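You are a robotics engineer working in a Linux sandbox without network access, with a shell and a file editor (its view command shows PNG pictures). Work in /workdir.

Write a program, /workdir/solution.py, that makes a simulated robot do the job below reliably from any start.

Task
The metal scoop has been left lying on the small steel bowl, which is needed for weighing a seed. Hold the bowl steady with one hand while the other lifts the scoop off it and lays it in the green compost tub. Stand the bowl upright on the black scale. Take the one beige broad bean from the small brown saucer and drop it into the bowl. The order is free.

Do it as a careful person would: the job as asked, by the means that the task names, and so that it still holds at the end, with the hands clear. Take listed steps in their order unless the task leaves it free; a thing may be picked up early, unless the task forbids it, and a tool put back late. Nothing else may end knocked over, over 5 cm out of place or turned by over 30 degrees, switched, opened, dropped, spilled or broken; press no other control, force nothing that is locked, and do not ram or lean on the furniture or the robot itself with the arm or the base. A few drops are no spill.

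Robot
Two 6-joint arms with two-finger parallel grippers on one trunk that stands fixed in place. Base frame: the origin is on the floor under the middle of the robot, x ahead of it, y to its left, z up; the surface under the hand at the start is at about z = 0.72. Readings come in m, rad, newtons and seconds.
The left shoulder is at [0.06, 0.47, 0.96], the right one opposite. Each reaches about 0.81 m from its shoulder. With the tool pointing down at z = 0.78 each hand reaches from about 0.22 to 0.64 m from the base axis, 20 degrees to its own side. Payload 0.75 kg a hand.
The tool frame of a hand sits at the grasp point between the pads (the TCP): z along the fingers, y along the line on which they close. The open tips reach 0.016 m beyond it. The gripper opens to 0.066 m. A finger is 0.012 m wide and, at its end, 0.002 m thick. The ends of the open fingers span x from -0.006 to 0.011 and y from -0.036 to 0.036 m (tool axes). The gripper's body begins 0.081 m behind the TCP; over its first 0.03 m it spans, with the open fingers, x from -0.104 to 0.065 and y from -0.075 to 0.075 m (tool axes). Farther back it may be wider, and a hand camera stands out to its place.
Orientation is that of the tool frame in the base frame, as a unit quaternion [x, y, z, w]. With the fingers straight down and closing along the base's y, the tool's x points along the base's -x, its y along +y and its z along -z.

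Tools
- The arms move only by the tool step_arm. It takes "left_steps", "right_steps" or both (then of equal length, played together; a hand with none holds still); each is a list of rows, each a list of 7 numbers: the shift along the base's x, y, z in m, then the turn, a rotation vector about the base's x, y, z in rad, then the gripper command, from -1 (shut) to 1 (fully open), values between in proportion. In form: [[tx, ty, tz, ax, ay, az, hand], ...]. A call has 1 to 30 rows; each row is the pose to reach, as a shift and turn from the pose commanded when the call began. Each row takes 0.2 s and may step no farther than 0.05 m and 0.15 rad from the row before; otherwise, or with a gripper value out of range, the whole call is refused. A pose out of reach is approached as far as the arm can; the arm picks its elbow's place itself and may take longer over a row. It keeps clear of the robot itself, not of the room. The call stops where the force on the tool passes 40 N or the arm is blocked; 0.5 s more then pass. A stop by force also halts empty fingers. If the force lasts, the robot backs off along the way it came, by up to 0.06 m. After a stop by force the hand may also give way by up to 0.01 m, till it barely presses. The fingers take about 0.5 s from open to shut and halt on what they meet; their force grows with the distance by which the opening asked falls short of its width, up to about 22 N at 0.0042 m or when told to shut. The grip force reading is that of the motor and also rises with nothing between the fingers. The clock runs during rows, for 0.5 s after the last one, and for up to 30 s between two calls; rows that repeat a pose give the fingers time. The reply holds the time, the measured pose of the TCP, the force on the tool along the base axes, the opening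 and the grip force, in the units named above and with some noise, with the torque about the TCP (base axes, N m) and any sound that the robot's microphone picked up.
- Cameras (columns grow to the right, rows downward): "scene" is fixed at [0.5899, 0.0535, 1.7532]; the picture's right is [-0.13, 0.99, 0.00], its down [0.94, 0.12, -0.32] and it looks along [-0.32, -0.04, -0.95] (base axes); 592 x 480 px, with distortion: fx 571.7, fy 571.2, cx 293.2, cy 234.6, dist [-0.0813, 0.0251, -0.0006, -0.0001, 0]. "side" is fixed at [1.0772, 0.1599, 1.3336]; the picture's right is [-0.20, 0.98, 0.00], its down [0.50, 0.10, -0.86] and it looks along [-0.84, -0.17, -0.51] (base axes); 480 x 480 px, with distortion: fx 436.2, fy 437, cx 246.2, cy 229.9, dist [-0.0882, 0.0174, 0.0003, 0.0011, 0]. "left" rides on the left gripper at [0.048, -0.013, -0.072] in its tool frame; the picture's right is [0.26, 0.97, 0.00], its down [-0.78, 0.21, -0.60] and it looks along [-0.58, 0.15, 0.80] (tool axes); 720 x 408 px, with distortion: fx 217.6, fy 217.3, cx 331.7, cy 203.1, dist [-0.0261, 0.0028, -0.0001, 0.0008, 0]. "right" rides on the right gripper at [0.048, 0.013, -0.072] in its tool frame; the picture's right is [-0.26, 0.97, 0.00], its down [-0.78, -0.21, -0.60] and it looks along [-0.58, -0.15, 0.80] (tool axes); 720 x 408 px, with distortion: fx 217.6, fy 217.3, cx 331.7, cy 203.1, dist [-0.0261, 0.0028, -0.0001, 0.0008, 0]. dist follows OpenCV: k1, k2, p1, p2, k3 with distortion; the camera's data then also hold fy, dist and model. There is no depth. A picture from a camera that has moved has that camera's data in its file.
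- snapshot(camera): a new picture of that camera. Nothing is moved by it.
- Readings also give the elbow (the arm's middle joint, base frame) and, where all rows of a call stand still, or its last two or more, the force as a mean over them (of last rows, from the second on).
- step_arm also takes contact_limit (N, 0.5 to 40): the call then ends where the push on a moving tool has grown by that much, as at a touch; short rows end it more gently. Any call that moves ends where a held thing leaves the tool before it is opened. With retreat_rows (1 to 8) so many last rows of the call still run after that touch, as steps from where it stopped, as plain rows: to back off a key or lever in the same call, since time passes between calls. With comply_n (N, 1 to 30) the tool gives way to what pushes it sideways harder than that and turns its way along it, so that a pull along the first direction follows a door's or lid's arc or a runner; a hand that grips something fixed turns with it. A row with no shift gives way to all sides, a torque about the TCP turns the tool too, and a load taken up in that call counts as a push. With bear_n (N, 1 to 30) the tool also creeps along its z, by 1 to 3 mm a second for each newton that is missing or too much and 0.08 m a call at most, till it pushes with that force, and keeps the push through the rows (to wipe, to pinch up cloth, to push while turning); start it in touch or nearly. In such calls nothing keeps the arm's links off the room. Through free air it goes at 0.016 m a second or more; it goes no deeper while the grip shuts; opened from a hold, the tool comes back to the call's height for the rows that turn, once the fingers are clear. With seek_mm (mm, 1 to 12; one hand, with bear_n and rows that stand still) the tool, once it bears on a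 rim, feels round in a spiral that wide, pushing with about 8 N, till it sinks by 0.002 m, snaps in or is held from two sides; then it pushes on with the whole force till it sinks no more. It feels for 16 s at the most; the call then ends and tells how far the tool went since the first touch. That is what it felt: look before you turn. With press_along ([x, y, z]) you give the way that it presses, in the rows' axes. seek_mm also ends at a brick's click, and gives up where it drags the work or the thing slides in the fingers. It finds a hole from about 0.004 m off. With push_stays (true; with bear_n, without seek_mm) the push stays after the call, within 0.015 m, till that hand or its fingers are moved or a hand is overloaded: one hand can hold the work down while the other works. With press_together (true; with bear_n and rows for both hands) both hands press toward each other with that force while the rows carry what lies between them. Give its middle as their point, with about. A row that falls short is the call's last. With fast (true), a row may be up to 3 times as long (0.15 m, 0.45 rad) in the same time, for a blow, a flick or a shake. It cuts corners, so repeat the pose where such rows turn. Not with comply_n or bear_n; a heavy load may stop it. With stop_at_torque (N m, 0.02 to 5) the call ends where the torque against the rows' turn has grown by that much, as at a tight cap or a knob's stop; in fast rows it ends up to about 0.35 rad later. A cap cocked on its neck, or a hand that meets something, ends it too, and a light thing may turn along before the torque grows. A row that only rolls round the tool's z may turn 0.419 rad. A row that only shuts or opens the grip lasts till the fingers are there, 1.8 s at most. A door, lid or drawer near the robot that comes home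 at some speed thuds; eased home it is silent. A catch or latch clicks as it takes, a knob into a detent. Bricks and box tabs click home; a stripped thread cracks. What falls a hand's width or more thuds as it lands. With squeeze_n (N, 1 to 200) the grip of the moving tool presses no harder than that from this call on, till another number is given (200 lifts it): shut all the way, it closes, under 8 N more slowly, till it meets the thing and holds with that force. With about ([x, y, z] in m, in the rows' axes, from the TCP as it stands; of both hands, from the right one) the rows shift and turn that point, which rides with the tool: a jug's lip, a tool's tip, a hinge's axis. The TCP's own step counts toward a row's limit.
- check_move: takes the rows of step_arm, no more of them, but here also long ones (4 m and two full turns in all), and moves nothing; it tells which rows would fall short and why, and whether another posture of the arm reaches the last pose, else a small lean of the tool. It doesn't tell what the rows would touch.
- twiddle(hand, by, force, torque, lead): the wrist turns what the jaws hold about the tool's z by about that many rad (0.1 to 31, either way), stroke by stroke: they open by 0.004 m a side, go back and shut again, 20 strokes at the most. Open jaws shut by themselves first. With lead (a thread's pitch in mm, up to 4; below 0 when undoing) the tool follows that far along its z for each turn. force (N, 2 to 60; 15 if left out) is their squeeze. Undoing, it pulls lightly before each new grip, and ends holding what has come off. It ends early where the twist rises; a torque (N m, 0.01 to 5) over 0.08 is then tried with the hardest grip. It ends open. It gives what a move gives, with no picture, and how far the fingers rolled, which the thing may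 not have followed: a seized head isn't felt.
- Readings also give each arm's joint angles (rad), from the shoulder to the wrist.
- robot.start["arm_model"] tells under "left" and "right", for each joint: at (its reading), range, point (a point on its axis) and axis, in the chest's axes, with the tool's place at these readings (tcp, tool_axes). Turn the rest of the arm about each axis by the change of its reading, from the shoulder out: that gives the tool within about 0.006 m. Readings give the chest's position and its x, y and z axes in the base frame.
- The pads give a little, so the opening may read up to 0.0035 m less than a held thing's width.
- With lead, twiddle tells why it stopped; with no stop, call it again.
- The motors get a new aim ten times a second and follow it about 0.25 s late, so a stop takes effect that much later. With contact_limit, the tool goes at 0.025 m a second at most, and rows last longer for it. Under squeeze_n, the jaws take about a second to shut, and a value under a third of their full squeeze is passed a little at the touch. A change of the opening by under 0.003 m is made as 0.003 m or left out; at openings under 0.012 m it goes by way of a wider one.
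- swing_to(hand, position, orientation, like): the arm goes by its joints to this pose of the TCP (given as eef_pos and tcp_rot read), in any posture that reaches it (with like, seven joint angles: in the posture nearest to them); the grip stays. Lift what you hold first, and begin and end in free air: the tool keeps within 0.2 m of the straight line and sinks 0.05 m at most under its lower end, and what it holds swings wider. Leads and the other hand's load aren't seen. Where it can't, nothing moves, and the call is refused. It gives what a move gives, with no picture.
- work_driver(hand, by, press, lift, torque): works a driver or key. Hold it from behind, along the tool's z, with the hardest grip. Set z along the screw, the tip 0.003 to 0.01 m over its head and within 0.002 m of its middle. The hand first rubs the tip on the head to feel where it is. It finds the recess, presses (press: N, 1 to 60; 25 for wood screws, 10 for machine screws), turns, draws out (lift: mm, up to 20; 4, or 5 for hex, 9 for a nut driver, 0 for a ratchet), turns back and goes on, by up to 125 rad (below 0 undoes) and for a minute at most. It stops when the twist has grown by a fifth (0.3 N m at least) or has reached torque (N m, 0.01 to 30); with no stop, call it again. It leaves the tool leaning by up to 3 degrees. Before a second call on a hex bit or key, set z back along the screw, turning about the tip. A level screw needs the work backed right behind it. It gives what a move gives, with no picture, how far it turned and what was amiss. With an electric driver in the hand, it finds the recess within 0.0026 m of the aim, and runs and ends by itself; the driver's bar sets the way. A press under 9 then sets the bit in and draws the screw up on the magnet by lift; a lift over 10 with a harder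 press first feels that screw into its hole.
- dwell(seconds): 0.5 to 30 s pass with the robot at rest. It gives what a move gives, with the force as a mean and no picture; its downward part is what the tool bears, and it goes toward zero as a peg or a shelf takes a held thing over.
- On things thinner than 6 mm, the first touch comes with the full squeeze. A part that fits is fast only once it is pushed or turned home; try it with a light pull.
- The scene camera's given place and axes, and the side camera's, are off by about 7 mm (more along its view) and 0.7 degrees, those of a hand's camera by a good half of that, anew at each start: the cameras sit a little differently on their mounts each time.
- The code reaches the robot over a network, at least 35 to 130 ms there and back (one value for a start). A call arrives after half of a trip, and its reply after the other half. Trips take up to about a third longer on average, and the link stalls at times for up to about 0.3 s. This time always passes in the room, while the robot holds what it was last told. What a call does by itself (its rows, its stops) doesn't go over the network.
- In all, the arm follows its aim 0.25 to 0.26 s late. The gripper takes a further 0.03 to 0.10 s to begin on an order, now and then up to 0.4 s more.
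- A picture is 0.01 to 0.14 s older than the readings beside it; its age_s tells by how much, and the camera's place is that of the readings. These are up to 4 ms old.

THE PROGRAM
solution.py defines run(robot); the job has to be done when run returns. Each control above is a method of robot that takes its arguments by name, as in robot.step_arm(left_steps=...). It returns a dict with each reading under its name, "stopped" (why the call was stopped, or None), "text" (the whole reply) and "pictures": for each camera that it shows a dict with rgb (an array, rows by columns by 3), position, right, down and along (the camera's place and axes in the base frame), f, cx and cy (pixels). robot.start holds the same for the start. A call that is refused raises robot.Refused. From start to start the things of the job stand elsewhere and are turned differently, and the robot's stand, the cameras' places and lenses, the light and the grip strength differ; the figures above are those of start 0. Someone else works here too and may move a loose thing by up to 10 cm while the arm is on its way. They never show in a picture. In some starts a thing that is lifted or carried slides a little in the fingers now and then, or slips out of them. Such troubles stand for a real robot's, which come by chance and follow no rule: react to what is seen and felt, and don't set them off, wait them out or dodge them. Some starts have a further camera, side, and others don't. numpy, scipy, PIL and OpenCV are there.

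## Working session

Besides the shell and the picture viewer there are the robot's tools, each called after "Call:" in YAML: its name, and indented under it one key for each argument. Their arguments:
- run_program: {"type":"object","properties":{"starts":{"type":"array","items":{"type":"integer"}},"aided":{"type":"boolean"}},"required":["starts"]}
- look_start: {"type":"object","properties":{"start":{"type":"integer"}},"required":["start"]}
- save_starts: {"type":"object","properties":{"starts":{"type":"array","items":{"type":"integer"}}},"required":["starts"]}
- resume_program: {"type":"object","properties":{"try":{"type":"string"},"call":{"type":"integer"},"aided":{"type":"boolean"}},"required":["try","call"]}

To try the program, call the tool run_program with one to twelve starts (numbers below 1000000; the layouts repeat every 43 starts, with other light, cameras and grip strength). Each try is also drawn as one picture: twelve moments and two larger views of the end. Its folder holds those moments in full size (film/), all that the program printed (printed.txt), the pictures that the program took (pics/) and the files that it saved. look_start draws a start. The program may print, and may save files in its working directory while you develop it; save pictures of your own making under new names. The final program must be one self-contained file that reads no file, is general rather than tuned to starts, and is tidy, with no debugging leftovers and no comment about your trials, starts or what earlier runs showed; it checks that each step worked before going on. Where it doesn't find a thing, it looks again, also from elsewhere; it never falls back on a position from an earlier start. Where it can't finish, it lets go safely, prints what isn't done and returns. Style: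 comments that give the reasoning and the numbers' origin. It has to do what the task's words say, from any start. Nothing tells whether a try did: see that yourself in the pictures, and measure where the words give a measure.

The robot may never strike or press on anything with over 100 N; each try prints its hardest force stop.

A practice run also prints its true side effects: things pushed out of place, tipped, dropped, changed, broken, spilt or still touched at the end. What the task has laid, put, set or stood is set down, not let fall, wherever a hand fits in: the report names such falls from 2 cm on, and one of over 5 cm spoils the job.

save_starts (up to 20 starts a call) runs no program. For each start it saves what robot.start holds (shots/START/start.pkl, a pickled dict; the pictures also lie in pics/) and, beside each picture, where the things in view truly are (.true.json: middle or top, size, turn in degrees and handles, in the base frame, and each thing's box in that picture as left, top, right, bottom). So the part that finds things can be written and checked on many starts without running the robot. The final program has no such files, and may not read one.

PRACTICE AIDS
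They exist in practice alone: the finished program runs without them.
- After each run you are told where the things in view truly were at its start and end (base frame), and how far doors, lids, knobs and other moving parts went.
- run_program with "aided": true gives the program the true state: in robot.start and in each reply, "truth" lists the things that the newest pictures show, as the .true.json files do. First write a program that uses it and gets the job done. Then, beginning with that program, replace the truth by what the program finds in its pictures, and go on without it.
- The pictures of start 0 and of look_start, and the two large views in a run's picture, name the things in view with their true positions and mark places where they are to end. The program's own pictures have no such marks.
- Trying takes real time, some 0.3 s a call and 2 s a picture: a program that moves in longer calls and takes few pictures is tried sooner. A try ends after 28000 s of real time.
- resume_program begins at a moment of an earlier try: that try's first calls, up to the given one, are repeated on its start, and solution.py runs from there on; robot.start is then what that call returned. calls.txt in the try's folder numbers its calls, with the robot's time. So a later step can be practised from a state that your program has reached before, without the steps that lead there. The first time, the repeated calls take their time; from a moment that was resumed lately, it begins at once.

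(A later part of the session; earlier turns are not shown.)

Call:
run_program:
  starts: [5,13,14,7,8,9]
  aided: true

```text
start 5: the program ran to its end; ended at 234 s after 167 calls; force stops 0; side effects: none; picture: runs/014_start5/film.png
truly, at the start (base frame, m): weighing dish middle [0.455, -0.05, 0.743], turned -90.0 degrees; compost scoop middle [0.455, -0.06, 0.778], turned -89.0 degrees; compost tub middle [0.334, 0.32, 0.765], turned -94.0 degrees; seed scale pan top [0.443, -0.3, 0.738], turned -90.0 degrees; broad bean seed middle [0.33, -0.15, 0.727], turned -90.0 degrees; seed scale middle [0.425, -0.3, 0.729], turned -90.0 degrees; bean saucer middle [0.33, -0.15, 0.73], turned -90.0 degrees; seed scale tare button middle [0.339, -0.355, 0.739], slid to -0.0 (shut 0.0, open 0.002); wire card holder middle [0.687, -0.38, 0.983], turned -90.0 degrees; tansy leaves middle [0.715, -0.191, 0.844], turned to 0.1 degrees (shut 0.0, open 75.0); tansy leaves middle [0.674, -0.07, 0.842], turned to 0.3 degrees (shut 0.0, open 75.0); tansy leaves middle [0.716, -0.139, 0.831], turned to 0.0 degrees (shut 0.0, open 75.0); tansy leaves middle [0.69, -0.018, 0.844], turned to -0.0 degrees (shut 0.0, open 75.0); tansy plant middle [0.718, -0.169, 0.766], turned -86.0 degrees; tansy plant middle [0.688, -0.043, 0.766], turned -93.0 degrees; tagetes leaves middle [0.719, -0.489, 0.882], turned to 0.1 degrees (shut 0.0, open 75.0)
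truly, at the end (base frame, m): weighing dish middle [0.45, -0.3, 0.761], turned -136.0 degrees; compost scoop middle [0.333, 0.327, 0.763], turned -126.0 degrees; compost tub middle [0.334, 0.32, 0.765], turned -94.0 degrees; seed scale pan top [0.443, -0.3, 0.738], turned -90.0 degrees; broad bean seed middle [0.452, -0.302, 0.745], turned -83.0 degrees; seed scale tare button middle [0.339, -0.355, 0.739], slid to -0.0 (shut 0.0, open 0.002); seed scale middle [0.425, -0.3, 0.729], turned -90.0 degrees; bean saucer middle [0.328, -0.148, 0.73], turned -90.0 degrees; comfrey leaves middle [0.657, 0.36, 0.88], turned to 0.6 degrees (shut 0.0, open 75.0); wire card holder middle [0.687, -0.38, 0.983], turned -90.0 degrees; comfrey leaves middle [0.666, 0.261, 0.871], turned to 0.2 degrees (shut 0.0, open 75.0); comfrey leaves middle [0.691, 0.335, 0.872], turned to -0.3 degrees (shut 0.0, open 75.0); comfrey leaves middle [0.671, 0.216, 0.861], turned to 0.0 degrees (shut 0.0, open 75.0)
truly, parts that move: seed scale tare button slides from 0 (shut) to 2 (open) mm: -0 at the start, -0 to -0 on the way, -0 at the end; tansy leaves turns from 0 (shut) to 75 (open) degrees: 0.1 at the start, 0 to 0.1 on the way, 0 at the end; tansy leaves turns from 0 (shut) to 75 (open) degrees: 0.3 at the start, -0 to 0.3 on the way, -0 at the end; tagetes leaves turns from 0 (shut) to 75 (open) degrees: 0.1 at the start, 0.1 to 0.1 on the way, 0.1 at the end; comfrey leaves turns from 0 (shut) to 75 (open) degrees: 0.6 at the start, -0.3 to 0.6 on the way, -0.3 at the end; comfrey leaves turns from 0 (shut) to 75 (open) degrees: 0.2 at the start, 0 to 0.2 on the way, 0 at the end; comfrey leaves turns from 0 (shut) to 75 (open) degrees: 0 at the start, 0 to 0.6 on the way, 0.6 at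 the end; tansy leaves turns from 0 (shut) to 75 (open) degrees: 0.3 at the start, 0.3 to 0.3 on the way, 0.3 at the end
Done.

start 13: the program ran to its end; ended at 140 s after 104 calls; force stops 7, the hardest at 40 N; side effects: none; picture: runs/014_start13/film.png
truly, at the start (base frame, m): weighing dish middle [0.455, -0.05, 0.743], turned -90.0 degrees; compost scoop middle [0.455, -0.059, 0.778], turned -89.0 degrees; compost tub middle [0.359, 0.289, 0.765], turned 178.0 degrees; seed scale pan top [0.443, -0.3, 0.738], turned -90.0 degrees; broad bean seed middle [0.33, -0.15, 0.727], turned -90.0 degrees; seed scale middle [0.425, -0.3, 0.729], turned -90.0 degrees; seed scale tare button middle [0.339, -0.355, 0.739], slid to -0.0 (shut 0.0, open 0.002); bean saucer middle [0.33, -0.15, 0.73], turned -90.0 degrees; wire card holder middle [0.687, -0.38, 0.983], turned -90.0 degrees; tansy leaves middle [0.715, -0.191, 0.844], turned to 0.1 degrees (shut 0.0, open 75.0); tansy leaves middle [0.675, -0.07, 0.842], turned to 0.3 degrees (shut 0.0, open 75.0); tansy leaves middle [0.716, -0.138, 0.831], turned to 0.0 degrees (shut 0.0, open 75.0); tansy leaves middle [0.69, -0.017, 0.844], turned to -0.0 degrees (shut 0.0, open 75.0); comfrey leaves middle [0.671, 0.216, 0.861], turned to 0.0 degrees (shut 0.0, open 75.0); tansy plant middle [0.718, -0.169, 0.766], turned -86.0 degrees; comfrey leaves middle [0.666, 0.261, 0.871], turned to 0.2 degrees (shut 0.0, open 75.0)
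truly, at the end (base frame, m): weighing dish middle [0.456, -0.042, 0.743], turned -85.0 degrees; compost scoop middle [0.461, -0.061, 0.778], turned -91.0 degrees; compost tub middle [0.359, 0.289, 0.765], turned 178.0 degrees; seed scale pan top [0.443, -0.3, 0.738], turned -90.0 degrees; broad bean seed middle [0.33, -0.15, 0.727], turned -90.0 degrees; seed scale tare button middle [0.339, -0.355, 0.739], slid to -0.0 (shut 0.0, open 0.002); seed scale middle [0.425, -0.3, 0.729], turned -90.0 degrees; bean saucer middle [0.33, -0.15, 0.73], turned -90.0 degrees; comfrey leaves middle [0.657, 0.36, 0.88], turned to 0.6 degrees (shut 0.0, open 75.0); wire card holder middle [0.687, -0.38, 0.983], turned -90.0 degrees; comfrey leaves middle [0.666, 0.261, 0.871], turned to 0.2 degrees (shut 0.0, open 75.0); comfrey leaves middle [0.691, 0.336, 0.872], turned to -0.3 degrees (shut 0.0, open 75.0); comfrey leaves middle [0.671, 0.216, 0.861], turned to 0.0 degrees (shut 0.0, open 75.0)
truly, parts that move: seed scale tare button slides from 0 (shut) to 2 (open) mm: -0 at the start, -0 to -0 on the way, -0 at the end; tansy leaves turns from 0 (shut) to 75 (open) degrees: 0.1 at the start, 0 to 0.1 on the way, 0.1 at the end; tansy leaves turns from 0 (shut) to 75 (open) degrees: 0.3 at the start, -0 to 0.3 on the way, -0 at the end; comfrey leaves turns from 0 (shut) to 75 (open) degrees: 0 at the start, 0 to 0.2 on the way, 0 at the end; tagetes leaves turns from 0 (shut) to 75 (open) degrees: 0.1 at the start, 0.1 to 0.1 on the way, 0.1 at the end; comfrey leaves turns from 0 (shut) to 75 (open) degrees: 0.6 at the start, -0.3 to 0.6 on the way, -0.3 at the end; comfrey leaves turns from 0 (shut) to 75 (open) degrees: 0 at the start, 0 to 0 on the way, 0 at the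 end; tansy leaves turns from 0 (shut) to 75 (open) degrees: 0.3 at the start, 0.3 to 0.3 on the way, 0.3 at the end
move_scoop: the left arm was stopped: stopped in row 5 (left hand): the force on the tool passed its limit at 40 N (the readings are from after the stop) (hand on the other arm); the commanded pose is now the measured one
move_scoop: the left arm was stopped: stopped in row 4 (left hand): the force on the tool passed its limit at 40 N (the readings are from after the stop) (hand on the other arm); the commanded pose is now the measured one
move_scoop: the left arm was stopped: stopped in row 3 (left hand): the force on the tool passed its limit at 40 N (the readings are from after the stop); the commanded pose is now the measured one
move_scoop: the left arm was stopped: stopped in row 3 (left hand): the force on the tool passed its limit at 40 N (the readings are from after the stop); the commanded pose is now the measured one
let_go: the left arm was stopped: stopped in row 3 (left hand): the force on the tool passed its limit at 40 N (the readings are from after the stop); the commanded pose is now the measured one
let_go: the left arm was stopped: stopped in row 3 (left hand): the force on the tool passed its limit at 40 N (the readings are from after the stop); the commanded pose is now the measured one
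let_go: the left arm was stopped: stopped in row 4 (left hand): the force on the tool passed its limit at 40 N (the readings are from after the stop); the commanded pose is now the measured one
Not done: scoop laid in the tub; bowl stood on the scale; bean dropped into the bowl

start 14: the program ran to its end; ended at 238 s after 166 calls; force stops 0; side effects: none; picture: runs/014_start14/film.png
truly, at the start (base frame, m): weighing dish middle [0.405, -0.05, 0.743], turned -90.0 degrees; compost scoop middle [0.405, -0.059, 0.778], turned -89.0 degrees; compost tub middle [0.3, 0.224, 0.765], turned -91.0 degrees; seed scale pan top [0.393, -0.3, 0.738], turned -90.0 degrees; broad bean seed middle [0.28, -0.15, 0.727], turned -90.0 degrees; wire card holder middle [0.637, -0.38, 0.983], turned -90.0 degrees; seed scale middle [0.375, -0.3, 0.729], turned -90.0 degrees; tansy leaves middle [0.665, -0.191, 0.844], turned to 0.1 degrees (shut 0.0, open 75.0); seed scale tare button middle [0.289, -0.355, 0.739], slid to -0.0 (shut 0.0, open 0.002); tagetes leaves middle [0.669, -0.489, 0.882], turned to 0.1 degrees (shut 0.0, open 75.0); tansy leaves middle [0.666, -0.138, 0.831], turned to 0.0 degrees (shut 0.0, open 75.0); tansy leaves middle [0.625, -0.07, 0.842], turned to 0.3 degrees (shut 0.0, open 75.0); tansy plant middle [0.668, -0.169, 0.766], turned -86.0 degrees; bean saucer middle [0.28, -0.15, 0.73], turned -90.0 degrees; price card middle [0.759, -0.295, 1.188], turned -90.0 degrees; tansy leaves middle [0.751, -0.13, 0.873], turned to 0.4 degrees (shut 0.0, open 75.0)
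truly, at the end (base frame, m): weighing dish middle [0.397, -0.297, 0.761], turned -134.0 degrees; compost scoop middle [0.31, 0.235, 0.761], turned -121.0 degrees; compost tub middle [0.302, 0.224, 0.765], turned -92.0 degrees; seed scale pan top [0.393, -0.3, 0.738], turned -90.0 degrees; broad bean seed middle [0.395, -0.299, 0.745], turned -91.0 degrees; seed scale tare button middle [0.289, -0.355, 0.739], slid to -0.0 (shut 0.0, open 0.002); seed scale middle [0.375, -0.3, 0.729], turned -90.0 degrees; wire card holder middle [0.637, -0.38, 0.983], turned -90.0 degrees; comfrey leaves middle [0.607, 0.36, 0.88], turned to 0.6 degrees (shut 0.0, open 75.0); comfrey leaves middle [0.616, 0.261, 0.871], turned to 0.2 degrees (shut 0.0, open 75.0); bean saucer middle [0.286, -0.146, 0.73], turned -90.0 degrees; comfrey leaves middle [0.641, 0.336, 0.872], turned to -0.3 degrees (shut 0.0, open 75.0); comfrey leaves middle [0.621, 0.216, 0.861], turned to 0.0 degrees (shut 0.0, open 75.0); tagetes leaves middle [0.669, -0.489, 0.882], turned to 0.1 degrees (shut 0.0, open 75.0); comfrey plant middle [0.63, 0.352, 0.769], turned -87.0 degrees; tansy leaves middle [0.665, -0.191, 0.844], turned to 0.1 degrees (shut 0.0, open 75.0)
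truly, parts that move: tansy leaves turns from 0 (shut) to 75 (open) degrees: 0.1 at the start, 0 to 0.1 on the way, 0 at the end; seed scale tare button slides from 0 (shut) to 2 (open) mm: -0 at the start, -0 to -0 on the way, -0 at the end; tagetes leaves turns from 0 (shut) to 75 (open) degrees: 0.1 at the start, 0.1 to 0.1 on the way, 0.1 at the end; tansy leaves turns from 0 (shut) to 75 (open) degrees: 0.3 at the start, -0 to 0.3 on the way, 0.3 at the end; tansy leaves turns from 0 (shut) to 75 (open) degrees: 0.4 at the start, 0.4 to 0.4 on the way, 0.4 at the end; comfrey leaves turns from 0 (shut) to 75 (open) degrees: 0.6 at the start, 0 to 0.6 on the way, 0.6 at the end; comfrey leaves turns from 0 (shut) to 75 (open) degrees: 0.6 at the start, -0.3 to 0.6 on the way, -0.3 at the end; comfrey leaves turns from 0 (shut) to 75 (open) degrees: 0.2 at the start, 0 to 0.2 on the way, 0 at the end
Done.

start 7: the program ran to its end; ended at 238 s after 134 calls; force stops 0; side effects: scoop tipped; scoop was dropped, not set down; picture: runs/014_start7/film.png
truly, at the start (base frame, m): weighing dish middle [0.405, 0.0, 0.743], turned -90.0 degrees; compost scoop middle [0.405, -0.009, 0.778], turned -89.0 degrees; compost tub middle [0.384, 0.264, 0.765], turned 87.0 degrees; seed scale pan top [0.393, -0.25, 0.738], turned -90.0 degrees; broad bean seed middle [0.28, -0.1, 0.727], turned -90.0 degrees; seed scale middle [0.375, -0.25, 0.729], turned -90.0 degrees; wire card holder middle [0.637, -0.33, 0.983], turned -90.0 degrees; seed scale tare button middle [0.289, -0.305, 0.739], slid to -0.0 (shut 0.0, open 0.002); tansy leaves middle [0.665, -0.141, 0.844], turned to 0.1 degrees (shut 0.0, open 75.0); bean saucer middle [0.28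, -0.1, 0.73], turned -90.0 degrees; tansy leaves middle [0.625, -0.02, 0.842], turned to 0.3 degrees (shut 0.0, open 75.0); tansy leaves middle [0.666, -0.088, 0.831], turned to 0.0 degrees (shut 0.0, open 75.0); tansy plant middle [0.668, -0.119, 0.766], turned -86.0 degrees; tagetes leaves middle [0.669, -0.439, 0.882], turned to 0.1 degrees (shut 0.0, open 75.0); tansy leaves middle [0.64, 0.033, 0.844], turned to -0.0 degrees (shut 0.0, open 75.0); tansy leaves middle [0.751, -0.08, 0.873], turned to 0.4 degrees (shut 0.0, open 75.0)
truly, at the end (base frame, m): weighing dish middle [0.413, -0.001, 0.743], turned -98.0 degrees; compost scoop middle [0.436, 0.178, 0.807], turned -84.0 degrees; compost tub middle [0.384, 0.264, 0.765], turned 87.0 degrees; seed scale pan top [0.393, -0.25, 0.738], turned -90.0 degrees; broad bean seed middle [0.28, -0.1, 0.727], turned -90.0 degrees; seed scale tare button middle [0.289, -0.305, 0.739], slid to -0.0 (shut 0.0, open 0.002); seed scale middle [0.375, -0.25, 0.729], turned -90.0 degrees; comfrey leaves middle [0.607, 0.41, 0.88], turned to 0.6 degrees (shut 0.0, open 75.0); wire card holder middle [0.637, -0.33, 0.983], turned -90.0 degrees; comfrey leaves middle [0.616, 0.311, 0.871], turned to 0.2 degrees (shut 0.0, open 75.0); comfrey leaves middle [0.621, 0.266, 0.861], turned to 0.0 degrees (shut 0.0, open 75.0); comfrey leaves middle [0.641, 0.386, 0.872], turned to -0.3 degrees (shut 0.0, open 75.0); bean saucer middle [0.28, -0.1, 0.73], turned -90.0 degrees; tagetes leaves middle [0.669, -0.439, 0.882], turned to 0.1 degrees (shut 0.0, open 75.0); comfrey plant middle [0.622, 0.284, 0.769], turned -93.0 degrees; comfrey plant middle [0.63, 0.402, 0.769], turned -87.0 degrees
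truly, parts that move: seed scale tare button slides from 0 (shut) to 2 (open) mm: -0 at the start, -0 to -0 on the way, -0 at the end; tansy leaves turns from 0 (shut) to 75 (open) degrees: 0.1 at the start, 0 to 0.1 on the way, 0 at the end; tansy leaves turns from 0 (shut) to 75 (open) degrees: 0.3 at the start, -0 to 0.3 on the way, 0.3 at the end; tagetes leaves turns from 0 (shut) to 75 (open) degrees: 0.1 at the start, 0.1 to 0.1 on the way, 0.1 at the end; tansy leaves turns from 0 (shut) to 75 (open) degrees: 0.4 at the start, 0.4 to 0.4 on the way, 0.4 at the end; comfrey leaves turns from 0 (shut) to 75 (open) degrees: 0.6 at the start, -0.3 to 0.6 on the way, -0.3 at the end; comfrey leaves turns from 0 (shut) to 75 (open) degrees: 0.2 at the start, 0 to 0.2 on the way, 0 at the end; tansy leaves turns from 0 (shut) to 75 (open) degrees: 0.3 at the start, 0.3 to 0.3 on the way, 0.3 at the end
FAULT ('midway scoop', 'drop')
move_scoop: injected slip
move_scoop: the fingers shut beside the scoop
move_scoop: the scoop is not to be seen
move_scoop: the scoop is not to be seen
Not done: scoop laid in the tub; bowl stood on the scale; bean dropped into the bowl

start 8: the program ran to its end; ended at 199 s after 113 calls; force stops 0; side effects: none; picture: runs/014_start8/film.png
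truly, at the start (base frame, m): weighing dish middle [0.405, -0.05, 0.743], turned -90.0 degrees; compost scoop middle [0.405, -0.059, 0.778], turned -89.0 degrees; compost tub middle [0.338, 0.245, 0.765], turned -27.0 degrees; seed scale pan top [0.393, -0.3, 0.738], turned -90.0 degrees; broad bean seed middle [0.28, -0.15, 0.727], turned -90.0 degrees; wire card holder middle [0.637, -0.38, 0.983], turned -90.0 degrees; seed scale middle [0.375, -0.3, 0.729], turned -90.0 degrees; tansy leaves middle [0.665, -0.191, 0.844], turned to 0.1 degrees (shut 0.0, open 75.0); comfrey leaves middle [0.621, 0.216, 0.861], turned to 0.0 degrees (shut 0.0, open 75.0); comfrey leaves middle [0.616, 0.261, 0.871], turned to 0.2 degrees (shut 0.0, open 75.0); tansy leaves middle [0.625, -0.07, 0.842], turned to 0.3 degrees (shut 0.0, open 75.0); tansy leaves middle [0.666, -0.138, 0.831], turned to 0.0 degrees (shut 0.0, open 75.0); seed scale tare button middle [0.289, -0.355, 0.739], slid to -0.0 (shut 0.0, open 0.002); bean saucer middle [0.28, -0.15, 0.73], turned -90.0 degrees; tansy leaves middle [0.64, -0.017, 0.844], turned to -0.0 degrees (shut 0.0, open 75.0); tansy plant middle [0.668, -0.169, 0.766], turned -86.0 degrees
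truly, at the end (base frame, m): weighing dish middle [0.403, -0.049, 0.743], turned -89.0 degrees; compost scoop middle [0.415, -0.054, 0.78], turned -96.0 degrees; compost tub middle [0.338, 0.245, 0.765], turned -27.0 degrees; seed scale pan top [0.393, -0.3, 0.738], turned -90.0 degrees; broad bean seed middle [0.28, -0.15, 0.727], turned -90.0 degrees; seed scale tare button middle [0.289, -0.355, 0.739], slid to -0.0 (shut 0.0, open 0.002); seed scale middle [0.375, -0.3, 0.729], turned -90.0 degrees; comfrey leaves middle [0.607, 0.36, 0.88], turned to 0.6 degrees (shut 0.0, open 75.0); wire card holder middle [0.637, -0.38, 0.983], turned -90.0 degrees; bean saucer middle [0.28, -0.15, 0.73], turned -90.0 degrees; comfrey leaves middle [0.616, 0.261, 0.871], turned to 0.2 degrees (shut 0.0, open 75.0); comfrey leaves middle [0.641, 0.336, 0.872], turned to -0.3 degrees (shut 0.0, open 75.0); comfrey leaves middle [0.621, 0.216, 0.861], turned to 0.0 degrees (shut 0.0, open 75.0); tagetes leaves middle [0.669, -0.489, 0.882], turned to 0.1 degrees (shut 0.0, open 75.0); comfrey plant middle [0.63, 0.352, 0.769], turned -87.0 degrees
truly, parts that move: tansy leaves turns from 0 (shut) to 75 (open) degrees: 0.1 at the start, 0 to 0.1 on the way, 0.1 at the end; comfrey leaves turns from 0 (shut) to 75 (open) degrees: 0 at the start, 0 to 0.2 on the way, 0 at the end; tansy leaves turns from 0 (shut) to 75 (open) degrees: 0.3 at the start, -0 to 0.3 on the way, -0 at the end; seed scale tare button slides from 0 (shut) to 2 (open) mm: -0 at the start, -0 to -0 on the way, -0 at the end; tansy leaves turns from 0 (shut) to 75 (open) degrees: 0.4 at the start, 0.4 to 0.4 on the way, 0.4 at the end; tagetes leaves turns from 0 (shut) to 75 (open) degrees: 0.1 at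 the start, 0.1 to 0.1 on the way, 0.1 at the end; comfrey leaves turns from 0 (shut) to 75 (open) degrees: 0.6 at the start, -0.3 to 0.6 on the way, -0.3 at the end; tansy leaves turns from 0 (shut) to 75 (open) degrees: 0.3 at the start, 0.3 to 0.3 on the way, 0.3 at the end
FAULT ('scooplift', 'drop')
move_scoop: injected slip
move_scoop: the bowl with the scoop is not where it was
move_scoop: the bowl with the scoop is not where it was
move_scoop: the bowl with the scoop is not where it was
Not done: scoop laid in the tub; bowl stood on the scale; bean dropped into the bowl

start 9: the program ran to its end; ended at 315 s after 216 calls; force stops 0; side effects: none; picture: runs/014_start9/film.png
truly, at the start (base frame, m): weighing dish middle [0.405, -0.05, 0.743], turned -90.0 degrees; compost scoop middle [0.405, -0.06, 0.778], turned -89.0 degrees; compost tub middle [0.358, 0.253, 0.765], turned -74.0 degrees; seed scale pan top [0.393, -0.3, 0.738], turned -90.0 degrees; broad bean seed middle [0.28, -0.15, 0.727], turned -90.0 degrees; seed scale middle [0.375, -0.3, 0.729], turned -90.0 degrees; bean saucer middle [0.28, -0.15, 0.73], turned -90.0 degrees; seed scale tare button middle [0.289, -0.355, 0.739], slid to -0.0 (shut 0.0, open 0.002); wire card holder middle [0.637, -0.38, 0.983], turned -90.0 degrees; comfrey leaves middle [0.621, 0.216, 0.861], turned to 0.0 degrees (shut 0.0, open 75.0); comfrey leaves middle [0.616, 0.261, 0.871], turned to 0.2 degrees (shut 0.0, open 75.0); tansy leaves middle [0.624, -0.07, 0.842], turned to 0.3 degrees (shut 0.0, open 75.0); tansy leaves middle [0.665, -0.191, 0.844], turned to 0.1 degrees (shut 0.0, open 75.0); tansy leaves middle [0.666, -0.139, 0.831], turned to 0.0 degrees (shut 0.0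, open 75.0); tansy leaves middle [0.64, -0.018, 0.844], turned to -0.0 degrees (shut 0.0, open 75.0); comfrey leaves middle [0.607, 0.36, 0.88], turned to 0.6 degrees (shut 0.0, open 75.0)
truly, at the end (base frame, m): weighing dish middle [0.403, -0.048, 0.743], turned -89.0 degrees; compost scoop middle [0.392, 0.206, 0.794], turned -93.0 degrees; compost tub middle [0.364, 0.254, 0.765], turned -75.0 degrees; seed scale pan top [0.393, -0.3, 0.738], turned -90.0 degrees; broad bean seed middle [0.28, -0.15, 0.727], turned -90.0 degrees; seed scale tare button middle [0.289, -0.355, 0.739], slid to -0.0 (shut 0.0, open 0.002); seed scale middle [0.375, -0.3, 0.729], turned -90.0 degrees; comfrey leaves middle [0.607, 0.36, 0.88], turned to 0.6 degrees (shut 0.0, open 75.0); wire card holder middle [0.637, -0.38, 0.983], turned -90.0 degrees; bean saucer middle [0.28, -0.15, 0.73], turned -90.0 degrees; comfrey leaves middle [0.616, 0.261, 0.871], turned to 0.2 degrees (shut 0.0, open 75.0); comfrey leaves middle [0.641, 0.335, 0.872], turned to -0.3 degrees (shut 0.0, open 75.0); comfrey leaves middle [0.621, 0.216, 0.861], turned to 0.0 degrees (shut 0.0, open 75.0); tagetes leaves middle [0.669, -0.489, 0.882], turned to 0.1 degrees (shut 0.0, open 75.0); comfrey plant middle [0.63, 0.352, 0.769], turned -87.0 degrees
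truly, parts that move: seed scale tare button slides from 0 (shut) to 2 (open) mm: -0 at the start, -0 to -0 on the way, -0 at the end; comfrey leaves turns from 0 (shut) to 75 (open) degrees: 0 at the start, 0 to 0.2 on the way, 0 at the end; tansy leaves turns from 0 (shut) to 75 (open) degrees: 0.3 at the start, -0 to 0.3 on the way, 0.3 at the end; tansy leaves turns from 0 (shut) to 75 (open) degrees: 0.1 at the start, 0 to 0.1 on the way, 0.1 at the end; comfrey leaves turns from 0 (shut) to 75 (open) degrees: 0.6 at the start, -0.3 to 0.6 on the way, -0.3 at the end; tagetes leaves turns from 0 (shut) to 75 (open) degrees: 0.1 at the start, 0.1 to 0.1 on the way, 0.1 at the end; tansy leaves turns from 0 (shut) to 75 (open) degrees: 0.3 at the start, 0.3 to 0.3 on the way, 0.3 at the end; comfrey leaves turns from 0 (shut) to 75 (open) degrees: 0 at the start, 0 to 0 on the way, 0 at the end
FAULT ('midway scoop', 'drop', [0, 0.07, 0])
move_scoop: injected slip
move_scoop: the scoop is not to be seen
move_scoop: the left hand meets nothing on its way down
move_scoop: the left hand meets nothing on its way down
Not done: scoop laid in the tub; bowl stood on the scale; bean dropped into the bowl
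```

```bash
cd /workdir && ls && ls runs | tail -30 && wc -l src/*.py && cat src/a_head.py src/b_arm.py
```

```text
build.sh
dev
lst.py
mont.py
pics
runs
shots
solution.py
src
src_old
start0
v
006_start28
006_start29
006_start4
007_start25
008_start0
009_start0
010_start1
010_start12
010_start25
011_start12
012_start12
012_start2
012_start25
012_start3
012_start5
012_start6
013_start10
013_start13
013_start14
013_start5
013_start6
013_start7
013_start8
013_start9
014_start13
014_start14
014_start5
014_start7
014_start8
014_start9
  108 src/a_head.py
  194 src/b_arm.py
  101 src/c_shapes.py
  254 src/d_view.py
  171 src/e_hand.py
  488 src/f_job.py
   74 src/z_debug.py
    5 src/z_faults.py
    1 src/z_tubs.py
 1396 total
"""Clear the scoop off the bowl, stand the bowl on the scale and put the bean into it.

The right hand pinches the bowl's rim and keeps it while the left hand pinches the
scoop's side wall, lifts the scoop off and lays it in the tub. The right hand then
carries the bowl to the scale and fetches the bean.

Lengths are in metres and angles in degrees unless a name says otherwise.
"""
import cv2
import numpy as np
from scipy.spatial.transform import Rotation

UP = np.array([0.0, 0.0, 1.0])
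BENCH = 0.72            # height of the bench top
FREE_X = 0.18, 0.58     # its free strip, from the robot's deck to the plant crates


class Trouble(Exception):
    """A step that did not work; the text says what was seen or felt."""


# ---------------------------------------------------------------- geometry

def unit(v):
    v = np.asarray(v, float)
    return v / np.linalg.norm(v, axis=-1, keepdims=True)


def turn(rotvec):
    return Rotation.from_rotvec(rotvec).as_matrix()


def rotvec(matrix):
    return Rotation.from_matrix(matrix).as_rotvec()


def about_z(angle):
    return turn(UP * np.radians(angle))


def heading(azimuth):
    """The level unit vector at this angle from the base's x."""
    return about_z(azimuth)[:, 0]


def azimuth_of(v):
    return np.degrees(np.arctan2(v[1], v[0]))


def wrap(angle, period=360.0):
    return (angle + period / 2) % period - period / 2


def tilt_of(R):
    return np.degrees(np.arccos(min(R[2, 2], 1.0)))


class Place:
    """Where a thing is: the origin and the axes of its own frame."""

    def __init__(self, p, R):
        self.p, self.R = np.asarray(p, float), R

    @property
    def yaw(self):
        return azimuth_of(self.R[:, 0])

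    def of(self, points):
        """Points of this frame in the frame that it stands in."""
        return self.p + np.asarray(points, float) @ self.R.T

    def __matmul__(self, inner):
        return Place(self.of(inner.p), self.R @ inner.R)

    def inverse(self):
        return Place(-self.p @ self.R, self.R.T)

    def moved(self, shift):
        return Place(self.p + shift, self.R)

    def back(self, distance):
        """A hand's pose, drawn back along its fingers."""
        return self.moved(-distance * self.R[:, 2])


def tool_frame(fingers, camera_side):
    """Tool axes with z along `fingers` and x, the camera's side, nearest to `camera_side`."""
    z = unit(fingers)
    x = unit(camera_side - z * (z @ camera_side))
    return np.column_stack([x, np.cross(z, x), z])


def leaning(azimuth, lean, camera_azimuth):
    """A hand that points down, its wrist tipped by `lean` toward `azimuth`."""
    back = UP * np.cos(np.radians(lean)) + heading(azimuth) * np.sin(np.radians(lean))
    return tool_frame(-back, heading(camera_azimuth))


def astride(outward, slope, lean):
    """A hand astride a wall that flares toward `outward` by `slope`.

    The wrist is tipped along the wall by `lean`, toward the camera's side.
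    """
    along = np.cross(UP, outward)
    slope, lean = np.radians([slope, lean])
    wall = UP * np.cos(slope) + outward * np.sin(slope)
    return tool_frame(-(wall * np.cos(lean) + along * np.sin(lean)), along)



# ---------------------------------------------------------------- moving an arm

OPEN = 0.066                            # widest opening of the fingers
TIPS = np.array([0.0034, 0.0, 0.016])   # the middle of the fingertips, in the tool's axes
JOINTS = [0, 1, 3, 4, 5, 6]             # the third of the seven listed joints is fixed


class Arm:
    """One arm, moved along straight lines with its joints' friction made up for.

    A moving joint trails its command: at the shoulder by 1 to 2 cm at the fingertips. The
    lag has four parts: a constant, the sag under the arm's weight, the friction, and the
    friction that this weight adds. Each joint is commanded ahead of its path by that lag,
    and the four parts are learnt from every move (a Kalman filter for each joint).
    """

    # The parts (rad, and rad per metre of lever) from waist to wrist, as to-and-fro
    # moves measure them, and how far they may be off.
    LAG = np.array([[0, 0, 0.002, 0], [0, 0, 0.005, 0.035], [0, 0, 0.001, 0.03],
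                    [0, 0, 0.001, 0.03], [0, 0, 0.002, 0.03], [0, 0, 0.002, 0]], float)
    LAG_DOUBT = np.array([0.02, 0.03, 0.002, 0.008])

    def __init__(self, robot, side):
        self.robot, self.side = robot, side
        start = robot.start
        model = start["arm_model"][side]
        chest, axes = np.array(start["chest position"]), np.array(start["chest axes"])
        self.rest = np.array(model["at"])[JOINTS]
        self.limits = np.array(model["range"])[JOINTS]
        self.points = chest + np.array(model["point"])[JOINTS] @ axes
        self.axes = unit(np.array(model["axis"])[JOINTS] @ axes)
        self.rest_p = chest + np.array(model["tcp"]) @ axes
        self.rest_R = Rotation.from_matrix((np.array(model["tool_axes"]) @ axes).T).as_matrix()
        self.shoulder = self.points[1]
        self.sense(start)
        self.aim = self.pose                # the pose last commanded
        self.opening = OPEN
        self.way = np.zeros(6)              # the way that each joint last turned
        self.lag = self.LAG.copy()
        self.doubt = np.array([np.diag(self.LAG_DOUBT ** 2)] * 6)

    def sense(self, reply):
        def reading(name):
            return np.array(reply[f"{self.side}_{name}"], float)
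        self.pose = Place(reading("eef_pos"), Rotation.from_quat(reading("tcp_rot")).as_matrix())
        self.gap, self.elbow = float(reading("finger_gap")), reading("elbow")
        # The joint readings are coarser than the tool's, so they only seed the angles.
        seed = reading("joint angles")[JOINTS]
        self.q = self.inverse(self.pose, seed, margin=-1.0)
        if self.q is None:
            self.q = seed

    def forward(self, q):
        """The tool's pose and the Jacobian at these joint angles."""
        R, shift = np.eye(3), np.zeros(3)
        axes, points = [], []
        for axis, point, step in zip(self.axes, self.points, turn(self.axes * (q - self.rest)[:, None])):
            axes.append(R @ axis)
            points.append(R @ point + shift)
            shift = shift + R @ (point - step @ point)
            R = R @ step
        p = R @ self.rest_p + shift
        return Place(p, R @ self.rest_R), np.hstack([np.cross(axes, p - np.array(points)), axes]).T

    def inverse(self, pose, seed, margin=0.06):
        """The joint angles near `seed` for a pose, or None if it is out of their range."""
        q = np.array(seed)
        for _ in range(40):
            at, jacobian = self.forward(q)
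            miss = np.r_[pose.p - at.p, rotvec(pose.R @ at.R.T)]
            if np.abs(miss).max() < 2e-5:
                inside = (q > self.limits[:, 0] + margin) & (q < self.limits[:, 1] - margin)
                return q if inside.all() else None
            step = jacobian.T @ np.linalg.solve(jacobian @ jacobian.T + 1e-6 * np.eye(6), miss)
            q += step / max(1.0, np.abs(step).max() / 0.3)
        return None

    def line(self, pose, speed=0.15, q=None):
        """Joint angles, row by row, along the straight line to a pose; None if it has a gap.

        The line starts and ends slowly, since a joint that arrives fast coasts on.
        """
        q = self.q if q is None else q
        start = self.forward(q)[0]
        shift, swing = pose.p - start.p, rotvec(pose.R @ start.R.T)
        seconds = 1.5 * max(np.linalg.norm(shift) / speed, np.linalg.norm(swing) / 0.5)
        path = []
        for share in (1 - np.cos(np.linspace(0, np.pi, int(seconds / 0.2) + 3)[1:])) / 2:
            before, q = q, self.inverse(Place(start.p + shift * share, turn(swing * share) @ start.R), q)
            if q is None or np.abs(q - before).max() > 0.6:
                return None
            path.append(q)
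        return path

    def lag_terms(self, q):
        """What the lag's four parts are multiplied by. The weight acts 12 cm behind the TCP."""
        pose, jacobian = self.forward(q)
        lever = jacobian[2] - np.cross(jacobian[3:].T, 0.12 * pose.R[:, 2])[:, 2]
        return np.column_stack([np.ones(6), lever, self.way, self.way * np.abs(lever)])

    def command_for(self, q):
        return self.forward(q + (self.lag_terms(q) * self.lag).sum(1))[0]

    def play(self, path, learn=True):
        """Follow a path of joint angles."""
        poses, start, peak = [self.aim], self.q, self.q
        for q in path:
            # A joint changes its way only for more than 1 mrad: half a millimetre at most.
            turns = (np.abs(q - peak) > 0.001) & ((q - peak) * self.way <= 0)
            self.way = np.where(turns, np.sign(q - peak), self.way)
            peak = np.where((q - peak) * self.way > 0, q, peak)
            last, pose = poses[-1], self.command_for(q)
            shift, swing = pose.p - last.p, rotvec(pose.R @ last.R.T)
            # A row may step by 0.05 m and 0.15 rad, and a call has 30 rows.
            rows = int(max(np.linalg.norm(shift) / 0.048, np.linalg.norm(swing) / 0.145)) + 1
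            poses += [Place(last.p + shift * k / rows, turn(swing * k / rows) @ last.R) for k in range(1, rows + 1)]
        poses = poses[1:] + [poses[-1]]
        for first in range(0, len(poses), 30):
            self.send(poses[first:first + 30])
        # The constant drifts by about 8 mrad for each radian that the arm travels.
        self.doubt[:, 0, 0] += (0.008 * np.linalg.norm(self.q - start)) ** 2 + 0.0005 ** 2
        if learn:
            terms = self.lag_terms(path[-1])
            LEARN(self, path[-1], terms)
            spread = np.einsum("jab,jb->ja", self.doubt, terms)
            gain = spread / ((spread * terms).sum(1, keepdims=True) + 0.001 ** 2)
            self.lag += gain * (path[-1] - self.q)[:, None]
            self.doubt -= gain[:, :, None] * spread[:, None, :]

    def rows(self, poses):
        hand = 2 * self.opening / OPEN - 1
        steps = [[*(pose.p - self.aim.p).tolist(), *rotvec(pose.R @ self.aim.R.T).tolist(), float(hand)] for pose in poses]
        return {f"{self.side}_steps": steps}

    def send(self, poses, **options):
        reply = self.robot.step_arm(**self.rows(poses), **options)
        self.sense(reply)
        self.aim = poses[-1]
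        TEXT(self, reply)
        # Friction and sag leave the tool 3 cm off its command at most. Beyond that, or after
        # a stop, the robot has given up the command and holds the pose that it got to.
        if reply["stopped"] or np.linalg.norm(self.aim.p - self.pose.p) > 0.06:
            self.aim = self.pose
            self.doubt[:, 0, 0] += 0.02 ** 2
            raise Trouble(f"the {self.side} arm was stopped: {reply['stopped'] or 'it fell short'}")

    def clear_at(self, poses):
        """Whether the arm gets through these poses without meeting the robot itself."""
        return "fall short" not in self.robot.check_move(**self.rows(poses))["text"]

    def go(self, pose, speed=0.15, learn=True):
        """Go straight to a pose."""
        path = self.line(pose, speed)
        if path is None:
            raise Trouble(f"the {self.side} hand does not reach {np.round(pose.p, 2)}")
        self.play(path, learn)
        MOVE(self, pose)

    def feel(self, pose, way, distance, step, give):
        """Go on from a pose in short steps. Returns whether something held the hand back.

        The arm is soft, about 2 N a millimetre, and its force reading is mostly friction.
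        So a touch shows best as the tool falling behind: by `give` within two steps, or by
        twice that in all. In free air it loses 2 mm in two steps at the most.
        """
        lags = [max((pose.p - self.pose.p) @ way, 0.0)] * 2
        for depth in np.linspace(0, distance, int(distance / step + 0.5) + 1)[1:]:
            q = self.inverse(pose.moved(way * depth), self.q)
            if q is None:
                raise Trouble(f"the {self.side} hand is at the end of its reach")
            self.play([q], learn=False)
            lags.append((pose.p - self.pose.p) @ way + depth)
            LOWER(self, depth, lags[-1])
            pressed = lags[-1] - max(lags[-3], 0.0)
            if pressed > give or lags[-1] - max(min(lags), 0.0) > 2 * give:
                self.send([self.aim.moved(-way * max(pressed - 0.001, 0.0))] * 2)
                return True
        return False

    def lower(self, pose, distance):
        """Go down from a pose until something bears the hand."""
        if not self.feel(pose, -UP, distance, 0.002, 0.0028):
            raise Trouble(f"the {self.side} hand meets nothing on its way down")

    def rest_a_while(self):
        """Hold still, for fresh readings."""
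        self.send([self.aim])

    def grip(self, opening, squeeze=200):
        """Set the fingers and give them time; 200 N stands for no limit on the squeeze."""
        self.opening = opening
        self.send([self.aim] * 6, squeeze_n=squeeze)
```

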